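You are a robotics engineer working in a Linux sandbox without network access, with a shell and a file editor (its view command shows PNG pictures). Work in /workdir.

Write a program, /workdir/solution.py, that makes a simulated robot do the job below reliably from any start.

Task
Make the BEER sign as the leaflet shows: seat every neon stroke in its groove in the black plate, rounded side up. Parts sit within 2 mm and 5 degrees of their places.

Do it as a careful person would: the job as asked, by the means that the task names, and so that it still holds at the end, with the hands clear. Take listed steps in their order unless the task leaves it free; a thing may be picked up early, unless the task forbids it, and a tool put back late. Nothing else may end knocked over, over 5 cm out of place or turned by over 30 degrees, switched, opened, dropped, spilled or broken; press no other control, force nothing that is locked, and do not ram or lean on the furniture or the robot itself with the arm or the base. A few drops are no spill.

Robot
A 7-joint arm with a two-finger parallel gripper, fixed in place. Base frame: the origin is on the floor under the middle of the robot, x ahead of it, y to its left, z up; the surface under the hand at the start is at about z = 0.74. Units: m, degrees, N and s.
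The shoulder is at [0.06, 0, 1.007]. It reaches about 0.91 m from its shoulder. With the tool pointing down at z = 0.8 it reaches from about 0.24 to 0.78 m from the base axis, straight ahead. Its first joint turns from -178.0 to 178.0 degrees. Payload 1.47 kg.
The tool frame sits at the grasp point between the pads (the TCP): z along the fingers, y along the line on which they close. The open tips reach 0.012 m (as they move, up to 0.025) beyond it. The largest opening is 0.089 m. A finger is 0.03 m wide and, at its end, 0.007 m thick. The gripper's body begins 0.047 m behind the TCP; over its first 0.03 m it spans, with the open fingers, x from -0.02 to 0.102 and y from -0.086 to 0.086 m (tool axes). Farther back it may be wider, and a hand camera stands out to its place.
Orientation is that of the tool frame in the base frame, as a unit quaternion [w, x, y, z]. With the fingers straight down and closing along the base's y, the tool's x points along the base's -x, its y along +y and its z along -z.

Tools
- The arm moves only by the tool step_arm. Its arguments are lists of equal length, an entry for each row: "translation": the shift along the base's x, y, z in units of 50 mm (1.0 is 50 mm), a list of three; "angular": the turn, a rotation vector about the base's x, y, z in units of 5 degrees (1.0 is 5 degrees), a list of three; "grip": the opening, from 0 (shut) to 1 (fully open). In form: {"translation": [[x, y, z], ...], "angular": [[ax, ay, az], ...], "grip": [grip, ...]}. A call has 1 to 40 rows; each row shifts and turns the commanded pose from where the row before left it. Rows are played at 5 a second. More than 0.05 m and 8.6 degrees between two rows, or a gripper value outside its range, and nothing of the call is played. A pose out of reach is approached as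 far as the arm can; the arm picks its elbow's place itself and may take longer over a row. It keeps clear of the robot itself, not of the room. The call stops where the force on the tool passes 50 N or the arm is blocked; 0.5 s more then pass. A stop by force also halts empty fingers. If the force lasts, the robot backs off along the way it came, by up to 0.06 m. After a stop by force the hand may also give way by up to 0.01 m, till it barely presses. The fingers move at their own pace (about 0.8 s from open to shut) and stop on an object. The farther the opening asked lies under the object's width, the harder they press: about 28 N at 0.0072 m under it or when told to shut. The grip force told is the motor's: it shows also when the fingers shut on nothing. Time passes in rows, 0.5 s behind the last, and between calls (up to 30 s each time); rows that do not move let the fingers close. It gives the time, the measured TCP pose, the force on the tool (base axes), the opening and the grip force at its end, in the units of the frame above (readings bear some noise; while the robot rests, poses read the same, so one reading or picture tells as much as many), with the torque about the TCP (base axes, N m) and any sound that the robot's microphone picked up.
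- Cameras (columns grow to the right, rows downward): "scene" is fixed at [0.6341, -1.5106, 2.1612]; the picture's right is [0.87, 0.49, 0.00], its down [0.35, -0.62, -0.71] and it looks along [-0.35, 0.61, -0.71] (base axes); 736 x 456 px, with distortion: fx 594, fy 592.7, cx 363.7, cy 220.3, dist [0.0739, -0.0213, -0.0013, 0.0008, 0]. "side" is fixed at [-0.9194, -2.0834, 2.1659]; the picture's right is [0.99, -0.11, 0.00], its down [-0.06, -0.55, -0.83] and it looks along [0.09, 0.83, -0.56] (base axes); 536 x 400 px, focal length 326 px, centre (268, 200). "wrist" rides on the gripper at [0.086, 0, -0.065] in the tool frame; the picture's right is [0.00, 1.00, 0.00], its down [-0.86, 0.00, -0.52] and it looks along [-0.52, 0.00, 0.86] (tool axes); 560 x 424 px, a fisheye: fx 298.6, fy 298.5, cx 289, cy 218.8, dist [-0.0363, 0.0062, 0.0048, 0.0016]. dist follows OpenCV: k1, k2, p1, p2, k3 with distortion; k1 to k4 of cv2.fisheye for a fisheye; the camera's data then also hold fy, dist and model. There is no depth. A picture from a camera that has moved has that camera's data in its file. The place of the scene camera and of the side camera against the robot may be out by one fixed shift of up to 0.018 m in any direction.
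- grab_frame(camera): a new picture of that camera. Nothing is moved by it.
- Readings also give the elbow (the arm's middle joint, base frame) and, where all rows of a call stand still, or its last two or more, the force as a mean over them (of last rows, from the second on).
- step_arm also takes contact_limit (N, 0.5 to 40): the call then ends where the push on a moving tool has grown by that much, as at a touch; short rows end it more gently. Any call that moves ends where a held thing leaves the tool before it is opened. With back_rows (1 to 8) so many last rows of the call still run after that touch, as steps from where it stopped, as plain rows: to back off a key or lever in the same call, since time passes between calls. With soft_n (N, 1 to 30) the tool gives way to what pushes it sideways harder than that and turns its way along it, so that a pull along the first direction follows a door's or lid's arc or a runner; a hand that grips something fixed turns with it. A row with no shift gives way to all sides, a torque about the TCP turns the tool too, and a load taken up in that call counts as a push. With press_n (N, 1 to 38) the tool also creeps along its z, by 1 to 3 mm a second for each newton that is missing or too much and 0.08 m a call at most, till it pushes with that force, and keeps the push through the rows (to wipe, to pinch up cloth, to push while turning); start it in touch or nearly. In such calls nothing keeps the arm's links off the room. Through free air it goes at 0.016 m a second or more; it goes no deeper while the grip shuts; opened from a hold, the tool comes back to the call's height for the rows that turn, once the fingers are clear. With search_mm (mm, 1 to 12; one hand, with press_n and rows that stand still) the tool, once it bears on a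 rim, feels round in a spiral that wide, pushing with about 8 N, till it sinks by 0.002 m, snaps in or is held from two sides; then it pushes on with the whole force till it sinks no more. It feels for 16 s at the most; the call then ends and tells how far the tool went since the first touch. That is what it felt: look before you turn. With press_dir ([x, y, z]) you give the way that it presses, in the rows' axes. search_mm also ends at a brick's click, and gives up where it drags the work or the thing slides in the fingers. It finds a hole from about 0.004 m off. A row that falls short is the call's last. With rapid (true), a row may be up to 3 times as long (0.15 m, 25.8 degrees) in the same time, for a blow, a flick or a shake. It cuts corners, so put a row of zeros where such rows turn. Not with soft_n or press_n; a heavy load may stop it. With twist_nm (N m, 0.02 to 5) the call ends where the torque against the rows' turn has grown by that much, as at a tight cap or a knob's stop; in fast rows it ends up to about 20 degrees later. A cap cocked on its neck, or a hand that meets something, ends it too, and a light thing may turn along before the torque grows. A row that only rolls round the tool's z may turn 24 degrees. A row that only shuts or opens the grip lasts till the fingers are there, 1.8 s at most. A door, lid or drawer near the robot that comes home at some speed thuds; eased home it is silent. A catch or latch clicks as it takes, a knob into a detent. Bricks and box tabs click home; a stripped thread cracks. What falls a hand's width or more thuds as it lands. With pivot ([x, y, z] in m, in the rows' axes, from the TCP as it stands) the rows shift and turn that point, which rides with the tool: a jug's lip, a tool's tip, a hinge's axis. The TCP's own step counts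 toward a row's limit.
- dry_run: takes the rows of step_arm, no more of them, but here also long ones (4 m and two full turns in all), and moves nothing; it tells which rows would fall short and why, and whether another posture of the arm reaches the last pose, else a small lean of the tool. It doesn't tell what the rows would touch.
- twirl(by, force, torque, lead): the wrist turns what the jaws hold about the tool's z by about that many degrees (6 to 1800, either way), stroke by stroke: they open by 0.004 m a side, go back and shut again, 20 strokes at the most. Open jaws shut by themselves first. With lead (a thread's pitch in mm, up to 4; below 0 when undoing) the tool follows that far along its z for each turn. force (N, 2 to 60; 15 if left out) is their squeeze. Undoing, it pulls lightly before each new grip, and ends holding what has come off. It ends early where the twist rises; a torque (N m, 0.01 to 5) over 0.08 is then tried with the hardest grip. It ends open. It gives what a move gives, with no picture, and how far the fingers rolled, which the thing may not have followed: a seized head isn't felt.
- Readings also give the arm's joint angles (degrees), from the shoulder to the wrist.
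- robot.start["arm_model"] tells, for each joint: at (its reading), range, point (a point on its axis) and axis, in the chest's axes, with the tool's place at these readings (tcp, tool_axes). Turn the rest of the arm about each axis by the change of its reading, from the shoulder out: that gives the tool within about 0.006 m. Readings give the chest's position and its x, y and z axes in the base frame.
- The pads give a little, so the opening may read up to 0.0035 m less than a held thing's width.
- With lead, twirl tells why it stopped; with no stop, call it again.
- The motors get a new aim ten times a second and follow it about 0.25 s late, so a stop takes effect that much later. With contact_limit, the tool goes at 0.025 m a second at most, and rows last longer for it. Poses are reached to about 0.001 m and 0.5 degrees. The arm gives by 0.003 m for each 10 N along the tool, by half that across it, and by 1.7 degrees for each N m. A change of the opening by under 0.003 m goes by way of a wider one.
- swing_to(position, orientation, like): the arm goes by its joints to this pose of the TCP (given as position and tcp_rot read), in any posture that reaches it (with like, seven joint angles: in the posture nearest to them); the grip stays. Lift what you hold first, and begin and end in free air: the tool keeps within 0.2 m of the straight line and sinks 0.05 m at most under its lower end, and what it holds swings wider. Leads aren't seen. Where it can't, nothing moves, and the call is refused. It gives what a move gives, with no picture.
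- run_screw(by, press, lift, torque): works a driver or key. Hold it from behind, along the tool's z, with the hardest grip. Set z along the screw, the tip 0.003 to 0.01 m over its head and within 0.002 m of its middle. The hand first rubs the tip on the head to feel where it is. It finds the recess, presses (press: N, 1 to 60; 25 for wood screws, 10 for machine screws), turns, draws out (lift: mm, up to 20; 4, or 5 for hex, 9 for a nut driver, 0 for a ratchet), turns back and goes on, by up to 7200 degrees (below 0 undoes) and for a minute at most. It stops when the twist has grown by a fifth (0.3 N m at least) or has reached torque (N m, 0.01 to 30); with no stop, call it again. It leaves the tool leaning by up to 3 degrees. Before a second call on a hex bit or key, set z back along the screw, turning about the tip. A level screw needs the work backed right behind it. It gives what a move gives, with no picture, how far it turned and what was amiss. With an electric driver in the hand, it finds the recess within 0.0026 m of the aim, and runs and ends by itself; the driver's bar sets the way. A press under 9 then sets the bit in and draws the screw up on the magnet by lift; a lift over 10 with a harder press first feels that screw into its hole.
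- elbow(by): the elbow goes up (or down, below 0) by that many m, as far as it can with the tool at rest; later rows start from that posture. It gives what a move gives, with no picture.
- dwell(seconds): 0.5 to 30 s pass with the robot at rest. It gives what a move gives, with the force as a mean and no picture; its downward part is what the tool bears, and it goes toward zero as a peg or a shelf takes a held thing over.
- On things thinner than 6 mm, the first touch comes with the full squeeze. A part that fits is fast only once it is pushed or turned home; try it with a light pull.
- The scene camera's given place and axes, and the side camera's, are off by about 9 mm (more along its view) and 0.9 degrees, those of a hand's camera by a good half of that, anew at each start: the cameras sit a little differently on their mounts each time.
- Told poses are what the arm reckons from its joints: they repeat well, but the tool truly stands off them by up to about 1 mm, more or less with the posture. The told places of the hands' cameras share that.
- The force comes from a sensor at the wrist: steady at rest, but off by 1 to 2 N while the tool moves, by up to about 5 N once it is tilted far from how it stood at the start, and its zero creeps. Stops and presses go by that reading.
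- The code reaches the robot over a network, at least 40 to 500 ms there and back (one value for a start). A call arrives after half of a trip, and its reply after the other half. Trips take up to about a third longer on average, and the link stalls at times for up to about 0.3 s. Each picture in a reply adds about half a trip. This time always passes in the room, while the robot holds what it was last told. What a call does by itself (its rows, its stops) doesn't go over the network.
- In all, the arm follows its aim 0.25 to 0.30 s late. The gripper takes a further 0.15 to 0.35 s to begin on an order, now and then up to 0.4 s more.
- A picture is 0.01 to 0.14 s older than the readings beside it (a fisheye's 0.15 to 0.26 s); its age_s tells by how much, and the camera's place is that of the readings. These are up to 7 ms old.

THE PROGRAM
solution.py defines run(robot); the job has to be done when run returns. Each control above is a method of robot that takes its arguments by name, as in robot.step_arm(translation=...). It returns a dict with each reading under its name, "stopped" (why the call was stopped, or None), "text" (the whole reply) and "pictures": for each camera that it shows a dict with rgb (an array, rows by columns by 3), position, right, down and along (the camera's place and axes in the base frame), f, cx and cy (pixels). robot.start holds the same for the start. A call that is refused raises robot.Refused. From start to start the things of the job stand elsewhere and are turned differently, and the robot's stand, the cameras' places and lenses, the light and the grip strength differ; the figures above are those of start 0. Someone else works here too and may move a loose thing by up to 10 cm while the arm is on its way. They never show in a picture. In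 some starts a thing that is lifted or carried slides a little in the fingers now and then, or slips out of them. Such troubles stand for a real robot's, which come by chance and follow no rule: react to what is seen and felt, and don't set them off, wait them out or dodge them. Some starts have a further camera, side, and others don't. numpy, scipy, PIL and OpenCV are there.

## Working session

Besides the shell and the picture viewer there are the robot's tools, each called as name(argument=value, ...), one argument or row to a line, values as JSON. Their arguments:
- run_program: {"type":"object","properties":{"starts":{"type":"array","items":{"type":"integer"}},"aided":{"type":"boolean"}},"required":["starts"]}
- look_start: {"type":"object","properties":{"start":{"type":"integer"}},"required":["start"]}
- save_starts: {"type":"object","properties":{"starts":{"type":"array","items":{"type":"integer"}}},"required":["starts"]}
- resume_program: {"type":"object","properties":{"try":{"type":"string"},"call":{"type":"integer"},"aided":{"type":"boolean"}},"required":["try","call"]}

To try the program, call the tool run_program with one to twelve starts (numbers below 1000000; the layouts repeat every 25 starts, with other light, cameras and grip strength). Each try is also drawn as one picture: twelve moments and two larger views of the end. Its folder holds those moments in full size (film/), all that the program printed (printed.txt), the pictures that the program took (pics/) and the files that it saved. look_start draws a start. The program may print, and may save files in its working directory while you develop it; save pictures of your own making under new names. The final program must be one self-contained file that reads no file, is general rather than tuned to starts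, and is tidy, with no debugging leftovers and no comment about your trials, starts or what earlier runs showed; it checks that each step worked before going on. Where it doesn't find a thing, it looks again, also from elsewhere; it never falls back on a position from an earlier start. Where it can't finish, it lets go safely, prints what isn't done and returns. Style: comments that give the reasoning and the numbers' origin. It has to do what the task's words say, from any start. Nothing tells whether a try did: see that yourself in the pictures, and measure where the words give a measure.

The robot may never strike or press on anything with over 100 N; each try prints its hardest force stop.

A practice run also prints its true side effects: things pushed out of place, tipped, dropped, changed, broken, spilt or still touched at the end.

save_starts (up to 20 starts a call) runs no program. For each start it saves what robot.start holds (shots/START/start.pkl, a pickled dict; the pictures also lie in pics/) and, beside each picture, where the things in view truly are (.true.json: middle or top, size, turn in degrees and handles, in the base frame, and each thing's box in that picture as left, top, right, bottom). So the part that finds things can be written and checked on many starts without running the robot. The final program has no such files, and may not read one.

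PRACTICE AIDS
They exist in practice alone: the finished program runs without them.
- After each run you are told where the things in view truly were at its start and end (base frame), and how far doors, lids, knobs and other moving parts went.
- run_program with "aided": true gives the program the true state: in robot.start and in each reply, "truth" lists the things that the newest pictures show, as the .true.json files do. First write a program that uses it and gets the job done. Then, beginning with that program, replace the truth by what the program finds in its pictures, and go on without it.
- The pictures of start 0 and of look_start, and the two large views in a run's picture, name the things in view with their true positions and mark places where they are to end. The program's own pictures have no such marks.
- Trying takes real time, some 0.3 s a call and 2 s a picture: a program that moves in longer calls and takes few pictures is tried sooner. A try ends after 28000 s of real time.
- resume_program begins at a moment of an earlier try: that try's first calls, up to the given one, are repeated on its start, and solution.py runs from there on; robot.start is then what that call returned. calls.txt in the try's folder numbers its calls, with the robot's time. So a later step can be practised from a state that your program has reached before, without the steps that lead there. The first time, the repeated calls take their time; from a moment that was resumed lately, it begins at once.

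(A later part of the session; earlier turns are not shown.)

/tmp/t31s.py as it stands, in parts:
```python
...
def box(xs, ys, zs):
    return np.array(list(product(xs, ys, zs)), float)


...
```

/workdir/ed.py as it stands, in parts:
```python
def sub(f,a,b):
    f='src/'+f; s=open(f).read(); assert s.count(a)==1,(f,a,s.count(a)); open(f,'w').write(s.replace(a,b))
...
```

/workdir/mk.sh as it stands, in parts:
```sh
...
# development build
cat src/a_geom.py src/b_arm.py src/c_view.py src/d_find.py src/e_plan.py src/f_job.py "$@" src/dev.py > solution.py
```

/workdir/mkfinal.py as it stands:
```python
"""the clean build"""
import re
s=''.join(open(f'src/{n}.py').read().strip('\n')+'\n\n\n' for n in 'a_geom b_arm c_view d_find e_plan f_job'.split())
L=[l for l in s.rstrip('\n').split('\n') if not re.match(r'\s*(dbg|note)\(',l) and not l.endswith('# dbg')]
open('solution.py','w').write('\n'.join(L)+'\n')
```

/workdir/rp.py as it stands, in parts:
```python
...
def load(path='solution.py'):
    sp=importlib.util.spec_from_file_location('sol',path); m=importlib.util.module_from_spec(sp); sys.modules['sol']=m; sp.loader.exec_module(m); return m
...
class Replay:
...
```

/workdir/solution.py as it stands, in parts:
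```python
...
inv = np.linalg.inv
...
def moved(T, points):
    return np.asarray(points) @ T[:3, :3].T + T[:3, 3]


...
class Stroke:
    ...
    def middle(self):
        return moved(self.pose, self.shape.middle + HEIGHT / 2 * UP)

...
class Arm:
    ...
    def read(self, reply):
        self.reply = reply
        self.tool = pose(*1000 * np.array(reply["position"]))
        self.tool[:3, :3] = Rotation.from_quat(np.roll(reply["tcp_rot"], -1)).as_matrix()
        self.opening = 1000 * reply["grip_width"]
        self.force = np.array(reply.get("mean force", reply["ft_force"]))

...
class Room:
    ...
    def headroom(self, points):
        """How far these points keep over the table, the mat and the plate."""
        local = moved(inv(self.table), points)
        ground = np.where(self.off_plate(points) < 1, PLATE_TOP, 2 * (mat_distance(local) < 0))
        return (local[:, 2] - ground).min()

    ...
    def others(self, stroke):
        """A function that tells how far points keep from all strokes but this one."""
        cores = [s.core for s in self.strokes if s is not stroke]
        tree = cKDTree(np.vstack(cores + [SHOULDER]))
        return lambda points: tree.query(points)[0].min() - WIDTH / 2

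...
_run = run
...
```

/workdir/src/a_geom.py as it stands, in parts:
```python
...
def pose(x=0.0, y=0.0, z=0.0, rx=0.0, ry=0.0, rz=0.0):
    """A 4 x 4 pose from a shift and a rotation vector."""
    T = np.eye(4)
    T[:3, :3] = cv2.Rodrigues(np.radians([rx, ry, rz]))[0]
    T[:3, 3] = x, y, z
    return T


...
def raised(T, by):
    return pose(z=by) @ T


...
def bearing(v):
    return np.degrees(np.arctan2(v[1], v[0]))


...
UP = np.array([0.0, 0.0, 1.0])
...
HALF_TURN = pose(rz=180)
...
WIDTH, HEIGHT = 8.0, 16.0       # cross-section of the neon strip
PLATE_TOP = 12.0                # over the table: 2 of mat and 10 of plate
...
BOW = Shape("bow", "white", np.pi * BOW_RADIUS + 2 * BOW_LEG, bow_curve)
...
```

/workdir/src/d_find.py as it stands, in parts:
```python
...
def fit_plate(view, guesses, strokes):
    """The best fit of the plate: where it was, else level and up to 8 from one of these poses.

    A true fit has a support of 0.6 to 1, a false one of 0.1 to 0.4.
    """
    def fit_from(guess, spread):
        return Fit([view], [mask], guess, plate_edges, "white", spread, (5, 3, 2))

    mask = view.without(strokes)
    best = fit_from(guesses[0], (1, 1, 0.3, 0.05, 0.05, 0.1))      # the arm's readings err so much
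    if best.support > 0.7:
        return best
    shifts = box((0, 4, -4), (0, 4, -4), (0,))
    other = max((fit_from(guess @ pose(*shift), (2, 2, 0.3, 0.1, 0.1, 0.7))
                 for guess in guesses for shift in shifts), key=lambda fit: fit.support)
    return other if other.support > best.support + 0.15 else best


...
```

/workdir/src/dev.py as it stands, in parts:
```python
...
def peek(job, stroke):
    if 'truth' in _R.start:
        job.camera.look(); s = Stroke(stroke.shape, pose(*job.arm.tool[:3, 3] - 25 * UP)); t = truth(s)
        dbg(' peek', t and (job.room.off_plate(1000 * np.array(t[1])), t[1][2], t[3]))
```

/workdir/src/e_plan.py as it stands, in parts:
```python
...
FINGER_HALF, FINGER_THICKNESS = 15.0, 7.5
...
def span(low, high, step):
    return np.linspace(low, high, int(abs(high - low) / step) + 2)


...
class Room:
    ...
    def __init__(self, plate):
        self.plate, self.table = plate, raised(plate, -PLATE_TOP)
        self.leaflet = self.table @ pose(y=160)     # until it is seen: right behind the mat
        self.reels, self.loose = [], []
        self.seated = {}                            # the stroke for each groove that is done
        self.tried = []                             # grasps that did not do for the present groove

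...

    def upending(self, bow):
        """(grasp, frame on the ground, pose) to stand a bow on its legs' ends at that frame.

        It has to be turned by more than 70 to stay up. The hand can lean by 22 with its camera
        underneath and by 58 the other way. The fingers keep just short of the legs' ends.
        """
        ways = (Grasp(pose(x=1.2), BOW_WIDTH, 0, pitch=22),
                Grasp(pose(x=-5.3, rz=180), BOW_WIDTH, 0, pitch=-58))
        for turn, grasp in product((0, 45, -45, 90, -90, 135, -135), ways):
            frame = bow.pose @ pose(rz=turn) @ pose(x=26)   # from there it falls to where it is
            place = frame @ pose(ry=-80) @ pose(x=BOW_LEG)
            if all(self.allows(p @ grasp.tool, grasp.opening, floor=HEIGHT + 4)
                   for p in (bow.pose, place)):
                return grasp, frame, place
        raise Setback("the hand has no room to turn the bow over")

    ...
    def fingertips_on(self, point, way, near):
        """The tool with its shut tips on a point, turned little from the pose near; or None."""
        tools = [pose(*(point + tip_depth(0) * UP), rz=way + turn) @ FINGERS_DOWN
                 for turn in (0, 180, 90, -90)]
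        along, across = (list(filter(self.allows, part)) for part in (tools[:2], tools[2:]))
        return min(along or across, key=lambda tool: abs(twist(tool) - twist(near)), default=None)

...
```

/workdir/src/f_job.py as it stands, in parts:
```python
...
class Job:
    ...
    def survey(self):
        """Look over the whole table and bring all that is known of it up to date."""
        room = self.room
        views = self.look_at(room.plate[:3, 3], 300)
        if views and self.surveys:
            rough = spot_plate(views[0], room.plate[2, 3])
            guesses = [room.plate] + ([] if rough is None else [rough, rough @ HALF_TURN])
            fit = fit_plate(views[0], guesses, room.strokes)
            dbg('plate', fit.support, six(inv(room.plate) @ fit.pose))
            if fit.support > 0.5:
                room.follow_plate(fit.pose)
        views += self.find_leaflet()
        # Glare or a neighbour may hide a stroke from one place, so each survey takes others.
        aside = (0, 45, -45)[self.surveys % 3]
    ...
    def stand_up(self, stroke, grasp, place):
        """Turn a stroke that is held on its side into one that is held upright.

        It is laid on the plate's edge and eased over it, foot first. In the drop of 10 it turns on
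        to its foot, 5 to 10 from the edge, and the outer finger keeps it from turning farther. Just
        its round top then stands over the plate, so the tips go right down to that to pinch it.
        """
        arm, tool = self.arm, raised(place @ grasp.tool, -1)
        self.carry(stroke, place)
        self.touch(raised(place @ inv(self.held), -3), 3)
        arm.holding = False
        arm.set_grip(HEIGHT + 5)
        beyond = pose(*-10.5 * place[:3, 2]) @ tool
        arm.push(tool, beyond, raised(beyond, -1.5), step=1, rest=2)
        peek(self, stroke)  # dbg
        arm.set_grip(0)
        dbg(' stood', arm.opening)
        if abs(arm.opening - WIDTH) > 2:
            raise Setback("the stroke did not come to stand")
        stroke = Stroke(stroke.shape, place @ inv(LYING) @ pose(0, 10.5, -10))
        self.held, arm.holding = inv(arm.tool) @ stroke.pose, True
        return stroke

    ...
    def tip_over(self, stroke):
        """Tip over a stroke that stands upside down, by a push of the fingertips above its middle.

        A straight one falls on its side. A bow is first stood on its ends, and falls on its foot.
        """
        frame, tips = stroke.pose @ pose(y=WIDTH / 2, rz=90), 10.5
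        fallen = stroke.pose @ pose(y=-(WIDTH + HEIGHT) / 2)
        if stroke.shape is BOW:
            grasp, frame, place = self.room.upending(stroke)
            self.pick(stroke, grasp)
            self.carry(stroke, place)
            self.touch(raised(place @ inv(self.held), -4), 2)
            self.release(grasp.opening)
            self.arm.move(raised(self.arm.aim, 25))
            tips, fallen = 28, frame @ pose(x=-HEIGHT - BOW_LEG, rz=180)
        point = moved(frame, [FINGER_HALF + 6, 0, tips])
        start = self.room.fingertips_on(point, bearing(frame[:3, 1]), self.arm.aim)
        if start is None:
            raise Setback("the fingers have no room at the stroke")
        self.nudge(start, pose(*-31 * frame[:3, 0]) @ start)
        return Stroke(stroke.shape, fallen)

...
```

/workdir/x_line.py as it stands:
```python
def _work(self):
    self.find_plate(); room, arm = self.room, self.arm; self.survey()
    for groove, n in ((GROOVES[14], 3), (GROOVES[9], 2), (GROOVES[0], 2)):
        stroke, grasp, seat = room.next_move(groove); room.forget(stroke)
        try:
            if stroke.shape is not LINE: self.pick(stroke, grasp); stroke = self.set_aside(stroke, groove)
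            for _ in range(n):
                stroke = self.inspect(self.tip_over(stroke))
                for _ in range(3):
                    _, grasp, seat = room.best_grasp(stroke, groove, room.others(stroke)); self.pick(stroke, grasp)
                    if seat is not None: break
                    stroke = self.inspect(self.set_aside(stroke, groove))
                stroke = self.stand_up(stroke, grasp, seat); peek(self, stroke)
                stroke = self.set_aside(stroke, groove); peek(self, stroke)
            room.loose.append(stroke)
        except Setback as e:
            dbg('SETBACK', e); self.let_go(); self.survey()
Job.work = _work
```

View /workdir/v/a.png

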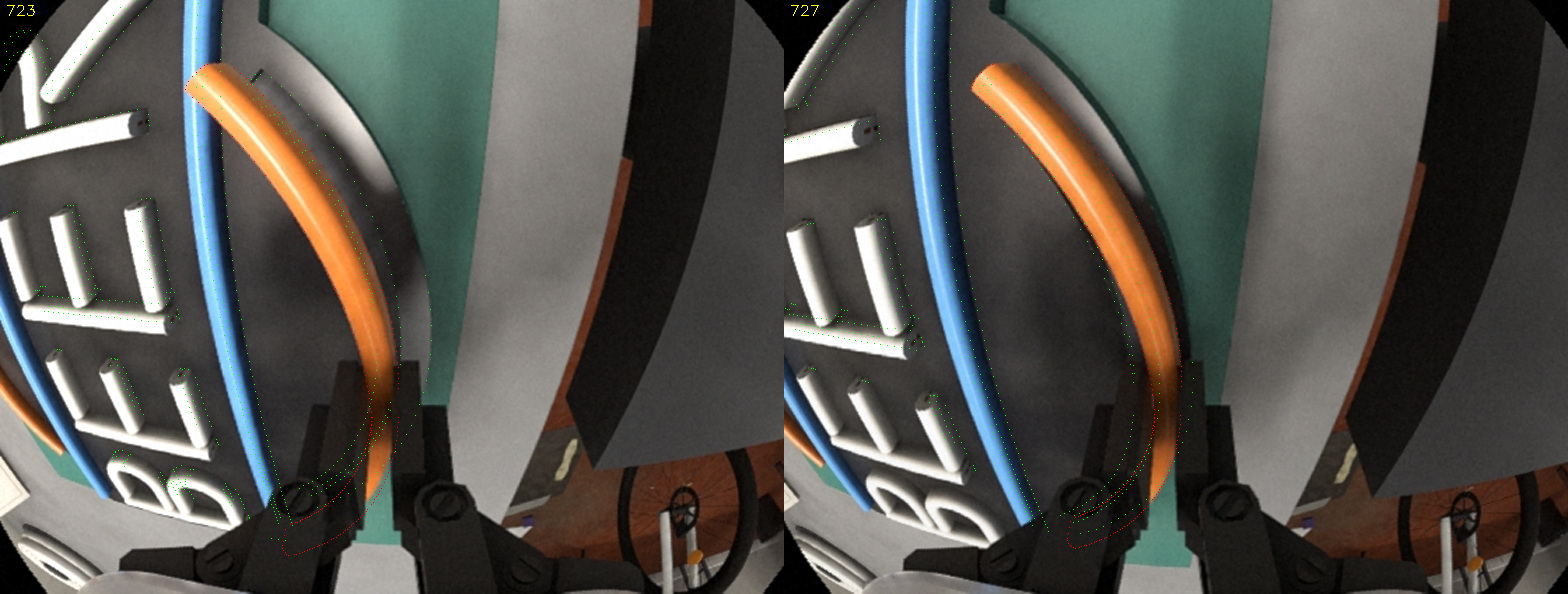

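```bash
cd /workdir && for d in runs/03[12]_*; do ./lg $(basename $d) | awk '/takes/ {arc=($0 ~ /takes arc/)} arc && / hand /{printf "h%s ", $NF} arc && / rest /{s=$0; sub(/.*plate /,"",s); printf "%s | ", s} END {print ""}'; done
```

```text
h0.94 [0.27 0.06 0.04 -0.02] 0.89 | h0.83 [0.03 0.43 -0.01 0.01] 0.89 | 
h0.94 [0.16 -0.31 0.04 -0.02] 1.0 | h0.78 [-0.59 0.05 -0.03 -0.03] 0.82 | 
h0.88 [0.21 0.09 0 -0.01] 0.8 | h0.69 [-0.41 0.68 0.04 -0.03] 0.91 | 
h0.8 [0.16 -0.41 0.02 -0.01] 1.0 | h0.79 [-0.31 0.15 0.01 -0.01] 0.84 | 
h0.87 [0.33 -0.15 -0.02 -0] 0.9 | h0.76 [-0.29 0.19 0 0] 0.76 | 
h0.53 [0.19 0.47 0 -0.01] 0.98 | h0.84 [0.06 0.37 -0.02 -0.02] 0.8 | 
h0.95 [0.6 -0.48 0.02 -0.02] 1.0 | h0.63 [-1.53 -0.11 0.01 -0.02] 0.83 | 
h0.77 [-0.19 -0.06 0 0] 1.0 | h0.83 h0.79 [0.69 0.43 0.05 -0.01] 0.9 | 
h0.93 [-0.04 0.16 -0.05 0.02] 1.0 | h0.74 [-0.03 0.06 -0.02 -0.01] 0.83 | 
h0.75 [0.38 0.35 -0.01 -0] 1.0 | h0.75 [-0.34 0.52 0.01 -0.01] 0.92 | 
h0.64 [0.11 0.1 0.01 0.01] 1.0 | h0.77 [0.14 0.12 -0.02 0.01] 0.94 | 
h0.74 [-0.1 0.14 -0.07 -0.01] 1.0 | h0.89 [-0.2 0.48 0.02 -0] 0.83 | 
h0.7 [0.31 -0.07 0 0] 1.0 | h0.8 [-0.58 0.41 -0.03 0] 0.81 | 
h0.71 [0.09 0.08 0 0] 1.0 | h0.76 [-2.53 -0.55 -0.02 0] 0.47 | h0.72 [-0.19 0.07 0.04 -0.01] 0.88 | 
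h0.94 [0.3 -0.06 0 -0.01] 1.0 | h0.8 [-0.28 0.22 0.02 -0] 0.94 | 
h0.96 [0.4 -0.2 0 -0.01] 0.85 | h0.97 [-0.37 0.13 0.01 -0] 0.85 | 
h0.71 [0.01 0.18 -0.04 -0.01] 1.0 | h0.78 [0.3 0.44 0.03 -0.01] 0.89 | 
h0.84 [-0.03 0.16 -0.04 0] 0.98 | h0.87 [-0.17 0.21 0.03 -0.01] 0.86 | 
```

```bash
cd /workdir && sed -i 's/return other if other.support > best.support + 0.15 else best/return other if other.support > max(best.support + 0.15, 0.5) else best/' src/d_find.py && ./mk.sh x_line.py
```

```text
(no output)
```

run_program(
  starts=[111,114,108],
  aided=true,
)

```text
start 111: the program ran to its end; ended at 716 s after 286 calls; force stops 0; side effects: none; picture: runs/033_start111/film.png
truly, at the start (base frame, m): white neon upright middle [0.233, 0.414, 0.748], turned 11.0 degrees; white neon upright middle [0.062, 0.628, 0.748], turned -135.0 degrees; white neon upright middle [0.14, 0.381, 0.748], turned -62.0 degrees; white neon upright middle [0.078, 0.595, 0.748], turned -142.0 degrees; white neon bow middle [0.301, 0.689, 0.748], turned 105.0 degrees; white neon bow middle [0.353, 0.562, 0.748], turned 170.0 degrees; white neon bow middle [0.756, 0.21, 0.748], turned 30.0 degrees; short white neon bar middle [0.676, -0.033, 0.748], turned -46.0 degrees; short white neon bar middle [0.554, 0.127, 0.748], turned -143.0 degrees; short white neon bar middle [0.682, 0.103, 0.748], turned 8.0 degrees; short white neon bar middle [0.711, 0.164, 0.748], turned -154.0 degrees; short white neon bar middle [0.615, 0.022, 0.748], turned 53.0 degrees; short white neon bar middle [0.771, 0.069, 0.748], turned 91.0 degrees; white neon leg middle [0.613, -0.095, 0.748], turned -49.0 degrees; long blue neon line middle [0.317, 0.423, 0.748], turned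 46.0 degrees; long blue neon line middle [0.601, 0.141, 0.748], turned 45.0 degrees
truly, at the end (base frame, m): white neon upright middle [0.233, 0.414, 0.748], turned 11.0 degrees; white neon upright middle [0.062, 0.628, 0.748], turned -135.0 degrees; white neon upright middle [0.627, 0.107, 0.748], turned 45.0 degrees; white neon upright middle [0.078, 0.595, 0.748], turned -142.0 degrees; white neon bow middle [0.301, 0.689, 0.748], turned 105.0 degrees; white neon bow middle [0.353, 0.562, 0.748], turned 170.0 degrees; white neon bow middle [0.756, 0.21, 0.748], turned 30.0 degrees; short white neon bar middle [0.676, -0.033, 0.748], turned -46.0 degrees; short white neon bar middle [0.554, 0.127, 0.748], turned -143.0 degrees; short white neon bar middle [0.711, 0.164, 0.748], turned -154.0 degrees; short white neon bar middle [0.615, 0.022, 0.748], turned 53.0 degrees; short white neon bar middle [0.771, 0.069, 0.748], turned 91.0 degrees; white neon leg middle [0.613, -0.095, 0.748], turned -49.0 degrees; long blue neon line middle [0.312, 0.42, 0.748], turned -135.0 degrees; long blue neon line middle [0.601, 0.141, 0.748], turned 45.0 degrees; orange neon arc middle [0.178, 0.533, 0.748], turned 62.0 degrees

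start 114: the program ran to its end; ended at 427 s after 206 calls; force stops 0; side effects: none; picture: runs/033_start114/film.png
truly, at the start (base frame, m): white neon upright middle [0.38, 0.258, 0.748], turned 26.0 degrees; white neon upright middle [0.608, 0.403, 0.748], turned -17.0 degrees; white neon upright middle [0.454, 0.227, 0.748], turned -76.0 degrees; white neon upright middle [0.51, 0.216, 0.748], turned 104.0 degrees; white neon bow middle [0.357, 0.185, 0.748], turned -123.0 degrees; white neon bow middle [0.581, 0.267, 0.748], turned 173.0 degrees; white neon bow middle [0.677, -0.344, 0.748], turned -112.0 degrees; short white neon bar middle [0.545, -0.347, 0.748], turned -98.0 degrees; short white neon bar middle [0.314, -0.478, 0.748], turned -118.0 degrees; short white neon bar middle [0.421, -0.383, 0.748], turned -75.0 degrees; short white neon bar middle [0.345, -0.319, 0.748], turned -132.0 degrees; short white neon bar middle [0.278, -0.311, 0.748], turned 132.0 degrees; short white neon bar middle [0.364, -0.37, 0.748], turned 18.0 degrees; white neon leg middle [0.503, -0.389, 0.748], turned -175.0 degrees; long blue neon line middle [0.412, 0.123, 0.748], turned 0.0 degrees; long blue neon line middle [0.502, -0.276, 0.748], turned 2.0 degrees
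truly, at the end (base frame, m): white neon upright middle [0.39, 0.218, 0.744], turned -34.0 degrees; white neon upright middle [0.608, 0.403, 0.748], turned -17.0 degrees; white neon upright middle [0.454, 0.227, 0.748], turned -76.0 degrees; white neon upright middle [0.51, 0.216, 0.748], turned 104.0 degrees; white neon bow middle [0.357, 0.185, 0.748], turned -123.0 degrees; white neon bow middle [0.581, 0.267, 0.748], turned 173.0 degrees; white neon bow middle [0.677, -0.344, 0.748], turned -112.0 degrees; short white neon bar middle [0.545, -0.347, 0.748], turned -98.0 degrees; short white neon bar middle [0.314, -0.478, 0.748], turned -118.0 degrees; short white neon bar middle [0.421, -0.383, 0.748], turned -75.0 degrees; short white neon bar middle [0.345, -0.319, 0.748], turned -132.0 degrees; short white neon bar middle [0.639, 0.006, 0.748], turned -90.0 degrees; short white neon bar middle [0.364, -0.37, 0.748], turned 18.0 degrees; white neon leg middle [0.503, -0.389, 0.748], turned -175.0 degrees; long blue neon line middle [0.48, 0.142, 0.748], turned 0.0 degrees; long blue neon line middle [0.502, -0.276, 0.748], turned 2.0 degrees

start 108: the program ran to its end; ended at 123 s after 55 calls; force stops 0; side effects: none; picture: runs/033_start108/film.png
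truly, at the start (base frame, m): white neon upright middle [0.349, 0.281, 0.748], turned -25.0 degrees; white neon upright middle [0.395, 0.401, 0.748], turned -41.0 degrees; white neon upright middle [0.454, 0.309, 0.748], turned -87.0 degrees; white neon upright middle [0.66, 0.178, 0.748], turned -80.0 degrees; white neon bow middle [0.541, 0.298, 0.748], turned -46.0 degrees; white neon bow middle [0.646, 0.347, 0.748], turned -155.0 degrees; white neon bow middle [0.482, -0.233, 0.748], turned -3.0 degrees; short white neon bar middle [0.305, -0.196, 0.748], turned -167.0 degrees; short white neon bar middle [0.381, -0.26, 0.748], turned 8.0 degrees; short white neon bar middle [0.312, -0.309, 0.748], turned -110.0 degrees; short white neon bar middle [0.286, -0.074, 0.748], turned 131.0 degrees; short white neon bar middle [0.464, -0.175, 0.748], turned -52.0 degrees; short white neon bar middle [0.735, -0.271, 0.748], turned 0.0 degrees; white neon leg middle [0.573, -0.277, 0.748], turned -175.0 degrees; long blue neon line middle [0.434, 0.235, 0.748], turned 0.0 degrees; long blue neon line middle [0.513, -0.489, 0.748], turned 179.0 degrees
truly, at the end (base frame, m): white neon upright middle [0.349, 0.281, 0.748], turned -25.0 degrees; white neon upright middle [0.395, 0.401, 0.748], turned -41.0 degrees; white neon upright middle [0.454, 0.309, 0.748], turned -87.0 degrees; white neon upright middle [0.66, 0.178, 0.748], turned -80.0 degrees; white neon bow middle [0.541, 0.298, 0.748], turned -46.0 degrees; white neon bow middle [0.646, 0.347, 0.748], turned -155.0 degrees; white neon bow middle [0.482, -0.233, 0.748], turned -3.0 degrees; short white neon bar middle [0.305, -0.196, 0.748], turned -167.0 degrees; short white neon bar middle [0.381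, -0.26, 0.748], turned 8.0 degrees; short white neon bar middle [0.312, -0.309, 0.748], turned -110.0 degrees; short white neon bar middle [0.286, -0.074, 0.748], turned 131.0 degrees; short white neon bar middle [0.464, -0.175, 0.748], turned -52.0 degrees; short white neon bar middle [0.735, -0.271, 0.748], turned 0.0 degrees; white neon leg middle [0.573, -0.277, 0.748], turned -175.0 degrees; long blue neon line middle [0.434, 0.224, 0.744], turned 0.0 degrees; long blue neon line middle [0.513, -0.489, 0.748], turned 179.0 degrees
```

```bash
cd /workdir; for s in 111 114 108; do echo; echo == $s; ./lg 033_start$s | grep 'peek\|stood\|SETB\|Error' | sed 's/np.float64(\([-0-9]*\.[0-9]\)[0-9]*)/\1/; s/ peek//' | tr '\n' ' '; done; echo; ./lg 033_start108 44 60 | cut -c1-170;  ./lg 033_start114 195 210 | cut -c1-170
```

```text
== 111
[83] (9.9, 0.75, 0) [84] stood 8.1 [85] (8.5, 0.75, 18) [91] (33.4, 0.748, 0) [112] (9.9, 0.75, 0) [113] stood 8.1 [114] (7.8, 0.75, 14) [120] (35.5, 0.748, 0) [141] (9.9, 0.75, 0) [142] stood 8.1 [143] (7.1, 0.75, 19) [149] (36.2, 0.748, 0) [180] (4.4, 0.75, 0) [181] stood 7.8 [182] (6.6, 0.75, 9) [188] (85.7, 0.748, 0) [209] (5.1, 0.75, 0) [210] stood 8.1 [211] (6.6, 0.75, 7) [217] (86.4, 0.748, 0) [249] (6.5, 0.75, 0) [250] stood 8.1 [251] (6.5, 0.75, 0) [257] (86.3, 0.748, 0) [278] (6.5, 0.75, 0) [279] stood 8.1 [280] (7.9, 0.75, 2) [286] (87.7, 0.748, 0) 
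== 114
[47] SETBACK the fingers met something [108] (5.6, 0.75, 0) [109] stood 7.7 [110] (7.6, 0.75, 11) [116] (50.6, 0.748, 0) [137] (5.6, 0.75, 0) [138] stood 7.9 [139] (7.6, 0.75, 13) [145] (51.3, 0.748, 0) [169] SETBACK the fingers met something 
== 108
[9999] !! AttributeError: 'NoneType' object has no attribute 'shape' 
[45] found [('leg', 19, 0.7)]
[45] survey 11 missing []
[48] nudge [0.64 -0.39]
[55] inspect line []
[199] inspect bar [(0.63, 0), (0.3, 90), (0.24, -90), (0.23, 0), (0.2, -90), (0.19, 90)]
[199] at [639.17 4.86 748.53] axis [0.01 -1 0] 0.8 0.81 ('true', [0.639, 0.006, 0.748], -90.0, 0)
[206] inspect upright [(0.55, -80), (0.42, 0), (0.38, 80), (0.37, 80), (0.16, 0)]
[206] at [390.19 217.52 744.53] lying axis [0.82 -0.57 -0] 0.7 0.7 ('true', [0.39, 0.218, 0.744], -34.0, 90)
[206] survey 11 missing []
```

```bash
cd /workdir && cat > t32.py <<'E'
from rp import *
run=sys.argv[1]; S=load(f'runs/{run}/solution.py'); r=Replay(run); S._R=r; cv2.imwrite=lambda *a:None
old=S.fit_stroke
def f(views,stroke,room):
    T=S.inv(room.table); print(len(views),S.moved(T,stroke.middle),room.others(stroke)(stroke.core),room.headroom(stroke.core))
    for s in room.loose: print(s.shape.name,s.middle.round(),S.moved(T,s.middle).round())
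    return old(views,stroke,room)
S.fit_stroke=f
try: S._run(r)
except (End,Exception) as e: print('ended',len(r.log),e)
E
python3 t32.py 033_start108 | tail -24
```

```text
[31] !! wound up [-18.5, 0.7, 76.1, 120.3, -0.8, 44.2, 0.4]
[45] found [('leg', 19, 0.7)]
[45] survey 11 missing []
[48]  nudge [ 0.64 -0.39]
3 [-194.  -26.    8.] 37.55601443374288 4.0
arc [470. 505. 747.] [-475.   11.    8.]
bow [643. 346. 747.] [-315.  184.    8.]
bow [540. 296. 747.] [-266.   81.    8.]
bar [ 735. -271.  746.] [302. 275.   8.]
bar [ 310. -311.  748.] [ 341. -150.    8.]
upright [453. 309. 747.] [-279.   -6.    8.]
upright [659. 178. 747.] [-147.  200.    8.]
bar [ 303. -196.  748.] [ 226. -157.    8.]
upright [393. 401. 748.] [-371.  -66.    8.]
upright [346. 282. 748.] [-252. -113.    8.]
leg [ 571. -278.  747.] [308. 111.   8.]
bar [ 380. -260.  748.] [290. -80.   8.]
bar [ 464. -176.  747.] [206.   4.   8.]
bar [284. -74. 748.] [ 104. -176.    8.]
bow [ 483. -234.  747.] [264.  23.   8.]
arc [ 444. -403.  748.] [433. -17.   8.]
line [ 513. -489.  747.] [519.  52.   8.]
[55] inspect line []
ended 56 'NoneType' object has no attribute 'shape'
```

```bash
cd /workdir && sed -i 's/^    for s in room.loose.*/    F=S.Fit\n    def G(*a,**k):\n        x=F(*a,**k); c=S.Stroke(stroke.shape,x.pose).core; n[0]+=1\n        if n[0]<10: print(S.six(T@x.pose),round(x.support,2),len(x.points),room.headroom(c))\n        return x\n    S.Fit=G; n=[0]; save([v.picture["rgb"] for v in views],3)/' t32.py && python3 t32.py 033_start108 | tail -12
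```

```text
3 [-194.  -26.    8.] 37.55601443374288 4.0
[-192.94  -26.94   -0.1     0.16   -0.16   89.89] 0.47 782 3.407546045059007
[-202.13  -25.88    3.91   69.49   69.09   69.34] 0.83 786 3.41807309535659
[-186.7   -25.82    3.91   69.48  -69.12  -69.37] 0.65 786 3.417687239199495
[-191.51  -24.6     1.91    0.16   -0.16   89.89] 0.36 782 5.418776130536116
[-201.53  -25.78    5.91   69.5    69.08   69.33] 0.81 783 5.41402731145115
[-186.24  -25.27    5.91   69.36  -69.29  -69.55] 0.8 783 5.411919757365808
[-190.68  -37.2    11.87    0.16   -0.16   89.94] 0.23 772 15.373059132215644
[-201.91  -17.2    15.94   69.49   69.1    69.35] 0.27 774 15.444528458205241
[-186.12  -34.8    15.88   69.38  -69.27  -69.52] 0.27 774 15.383674589661382
[55] inspect line []
ended 56 'NoneType' object has no attribute 'shape'
```

```bash
cd /workdir && for d in runs/03[12]_*; do ./lg $(basename $d) 0 25 | awk '/\] cal/ {printf "%s %s s%s ", $6,$7,$9} /felt/ {print $3,$4}'; done | tr '\n' ';'; cat > /tmp/e.py <<'E'
from ed import *
sub('e_plan.py','''        self.plate, self.table = plate, raised(plate, -PLATE_TOP)
''','''        self.plate = plate
        self.table = pose(*(plate[:3, 3] - PLATE_TOP * UP), rz=bearing(plate[:3, 0]))
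''')
sub('f_job.py','''        frame, tips = stroke.pose @ pose(y=WIDTH / 2, rz=90), 10.5
        fallen = stroke.pose @ pose(y=-(WIDTH + HEIGHT) / 2)
        if stroke.shape is BOW:
            grasp, frame, place = self.room.upending(stroke)
''','''        room = self.room
        if stroke.shape is BOW:
            grasp, frame, place = room.upending(stroke)
''')
sub('f_job.py','''        point = moved(frame, [FINGER_HALF + 6, 0, tips])
        start = self.room.fingertips_on(''','''        else:
            place, tips = room.open_side(stroke), 10.5
            frame = place @ pose(y=WIDTH / 2, rz=90)
            fallen = place @ pose(y=-(WIDTH + HEIGHT) / 2)
        point = moved(frame, [FINGER_HALF + 6, 0, tips])
        start = room.fingertips_on(''')
sub('e_plan.py','''    def upending(self, bow):''','''    def open_side(self, stroke):
        """A straight stroke's pose with its y towards the side where the fingers have more room."""
        def room_at(place):
            points = moved(place, box((-10, 10), span(10, 40, 5), (10,)))
            return min(self.others(stroke)(points), self.headroom(points))

        return max((stroke.pose, stroke.pose @ HALF_TURN), key=room_at)

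    def upending(self, bow):''')
sub('f_job.py','''        peek(self, stroke)  # dbg
''','')
E
PYTHONPATH=. python3 /tmp/e.py; ./mk.sh; cat x_drop.py
```

```text
0.04 0.08 s0.91 [0.65 0.67];-0.1 0.09 s0.89 [-0.77 -0.88];0.05 -0.07 s0.9 [-0.16 0.1];0 -0.01 s0.92 [0.05 -0.04];0.02 -0.17 s0.87 [0.67 1.29];0 0.03 s0.89 [0.23 0.45];-0.07 -0.02 s0.89 [-0.47 -0.47];-0.11 0 s0.91 [-0.45 -0.78];0.01 -0.15 s0.92 [-0.67 0.06];0.09 -0.05 s0.89 [0.16 0.36];0.01 0.05 s0.91 [0.31 0.39];0.08 0.05 s0.91 [0.19 0.39];-0.14 0.16 s0.91 [-0.57 -0.61];0.01 -0.03 s0.91 [-0.01 0.37];-0.05 0.01 s0.91 [0.41 0.36];0.04 -0.03 s0.92 [0.65 0.79];0.09 0 s0.9 [-0.14 0.24];0.1 -0.11 s0.91 [-0.13 0.13];import random as _rnd
_carry = Job.carry; _g = _rnd.Random(); _seen = set(); SETBACKS = 60
def _dropping(self, stroke, place):
    arm, shape = self.arm, stroke.shape
    key = len(self.room.seated)
    if not _seen and key: _seen.add(key)
    if key in _seen or stroke.lying or plate_distance(moved(inv(self.room.plate), place[:3, 3])) > 0: return _carry(self, stroke, place)
    _seen.add(key); _g.seed(key + int(1e4 * abs(self.camera.mount[0, 3])))
    height = self.room.table[2, 3] + CARRY_HEIGHT + shape.length / 40
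    arm.move(raised(arm.aim, max(height - Stroke(shape, arm.tool @ self.held).bottom, 5)), step=10)
    stops = [arm.aim] + self.room.route(arm, raised(place, height - Stroke(shape, place).bottom) @ inv(self.held), moved(self.held, shape.line[::10]))
    poses = [p for a, b in zip(stops, stops[1:]) for p in arm.path(b, 20, a)]
    n = max(1, int(len(poses) * _g.uniform(0.4, 0.97)))
    arm.play(poses[:n]); arm.move(arm.aim @ pose(rx=_g.uniform(-20, 20) * (shape is not BOW), ry=_g.uniform(-4, 4)), rest=1)
    dbg('!! DROP', shape.name, moved(inv(self.room.table), arm.tool[:3, 3]).round())
    arm.holding = False; arm.set_grip(arm.opening + 22); arm.move(arm.aim, rest=2)
    raise Setback('dropped')
Job.carry = _dropping

_survey = Job.survey; _count = {}
def _capped(self):
    k = len(self.room.seated); _count[k] = _count.get(k, 0) + 1
    if _count[k] > 4 or len(_R.log) > 2000: raise RuntimeError('cap')
    _survey(self)
Job.survey = _capped
```

```bash
cd /workdir && python3 mkfinal.py && wc -l solution.py && awk 'length>100' solution.py | head; grep -n 'dbg\|peek\|note(' solution.py | head; python3 -c "import ast;ast.parse(open('solution.py').read())"; python3 -m pyflakes solution.py 2>&1 | head; ls runs | tail -5
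```

```text
1908 solution.py
python3.13: No module named pyflakes
032_start113
032_start114
033_start108
033_start111
033_start114
```

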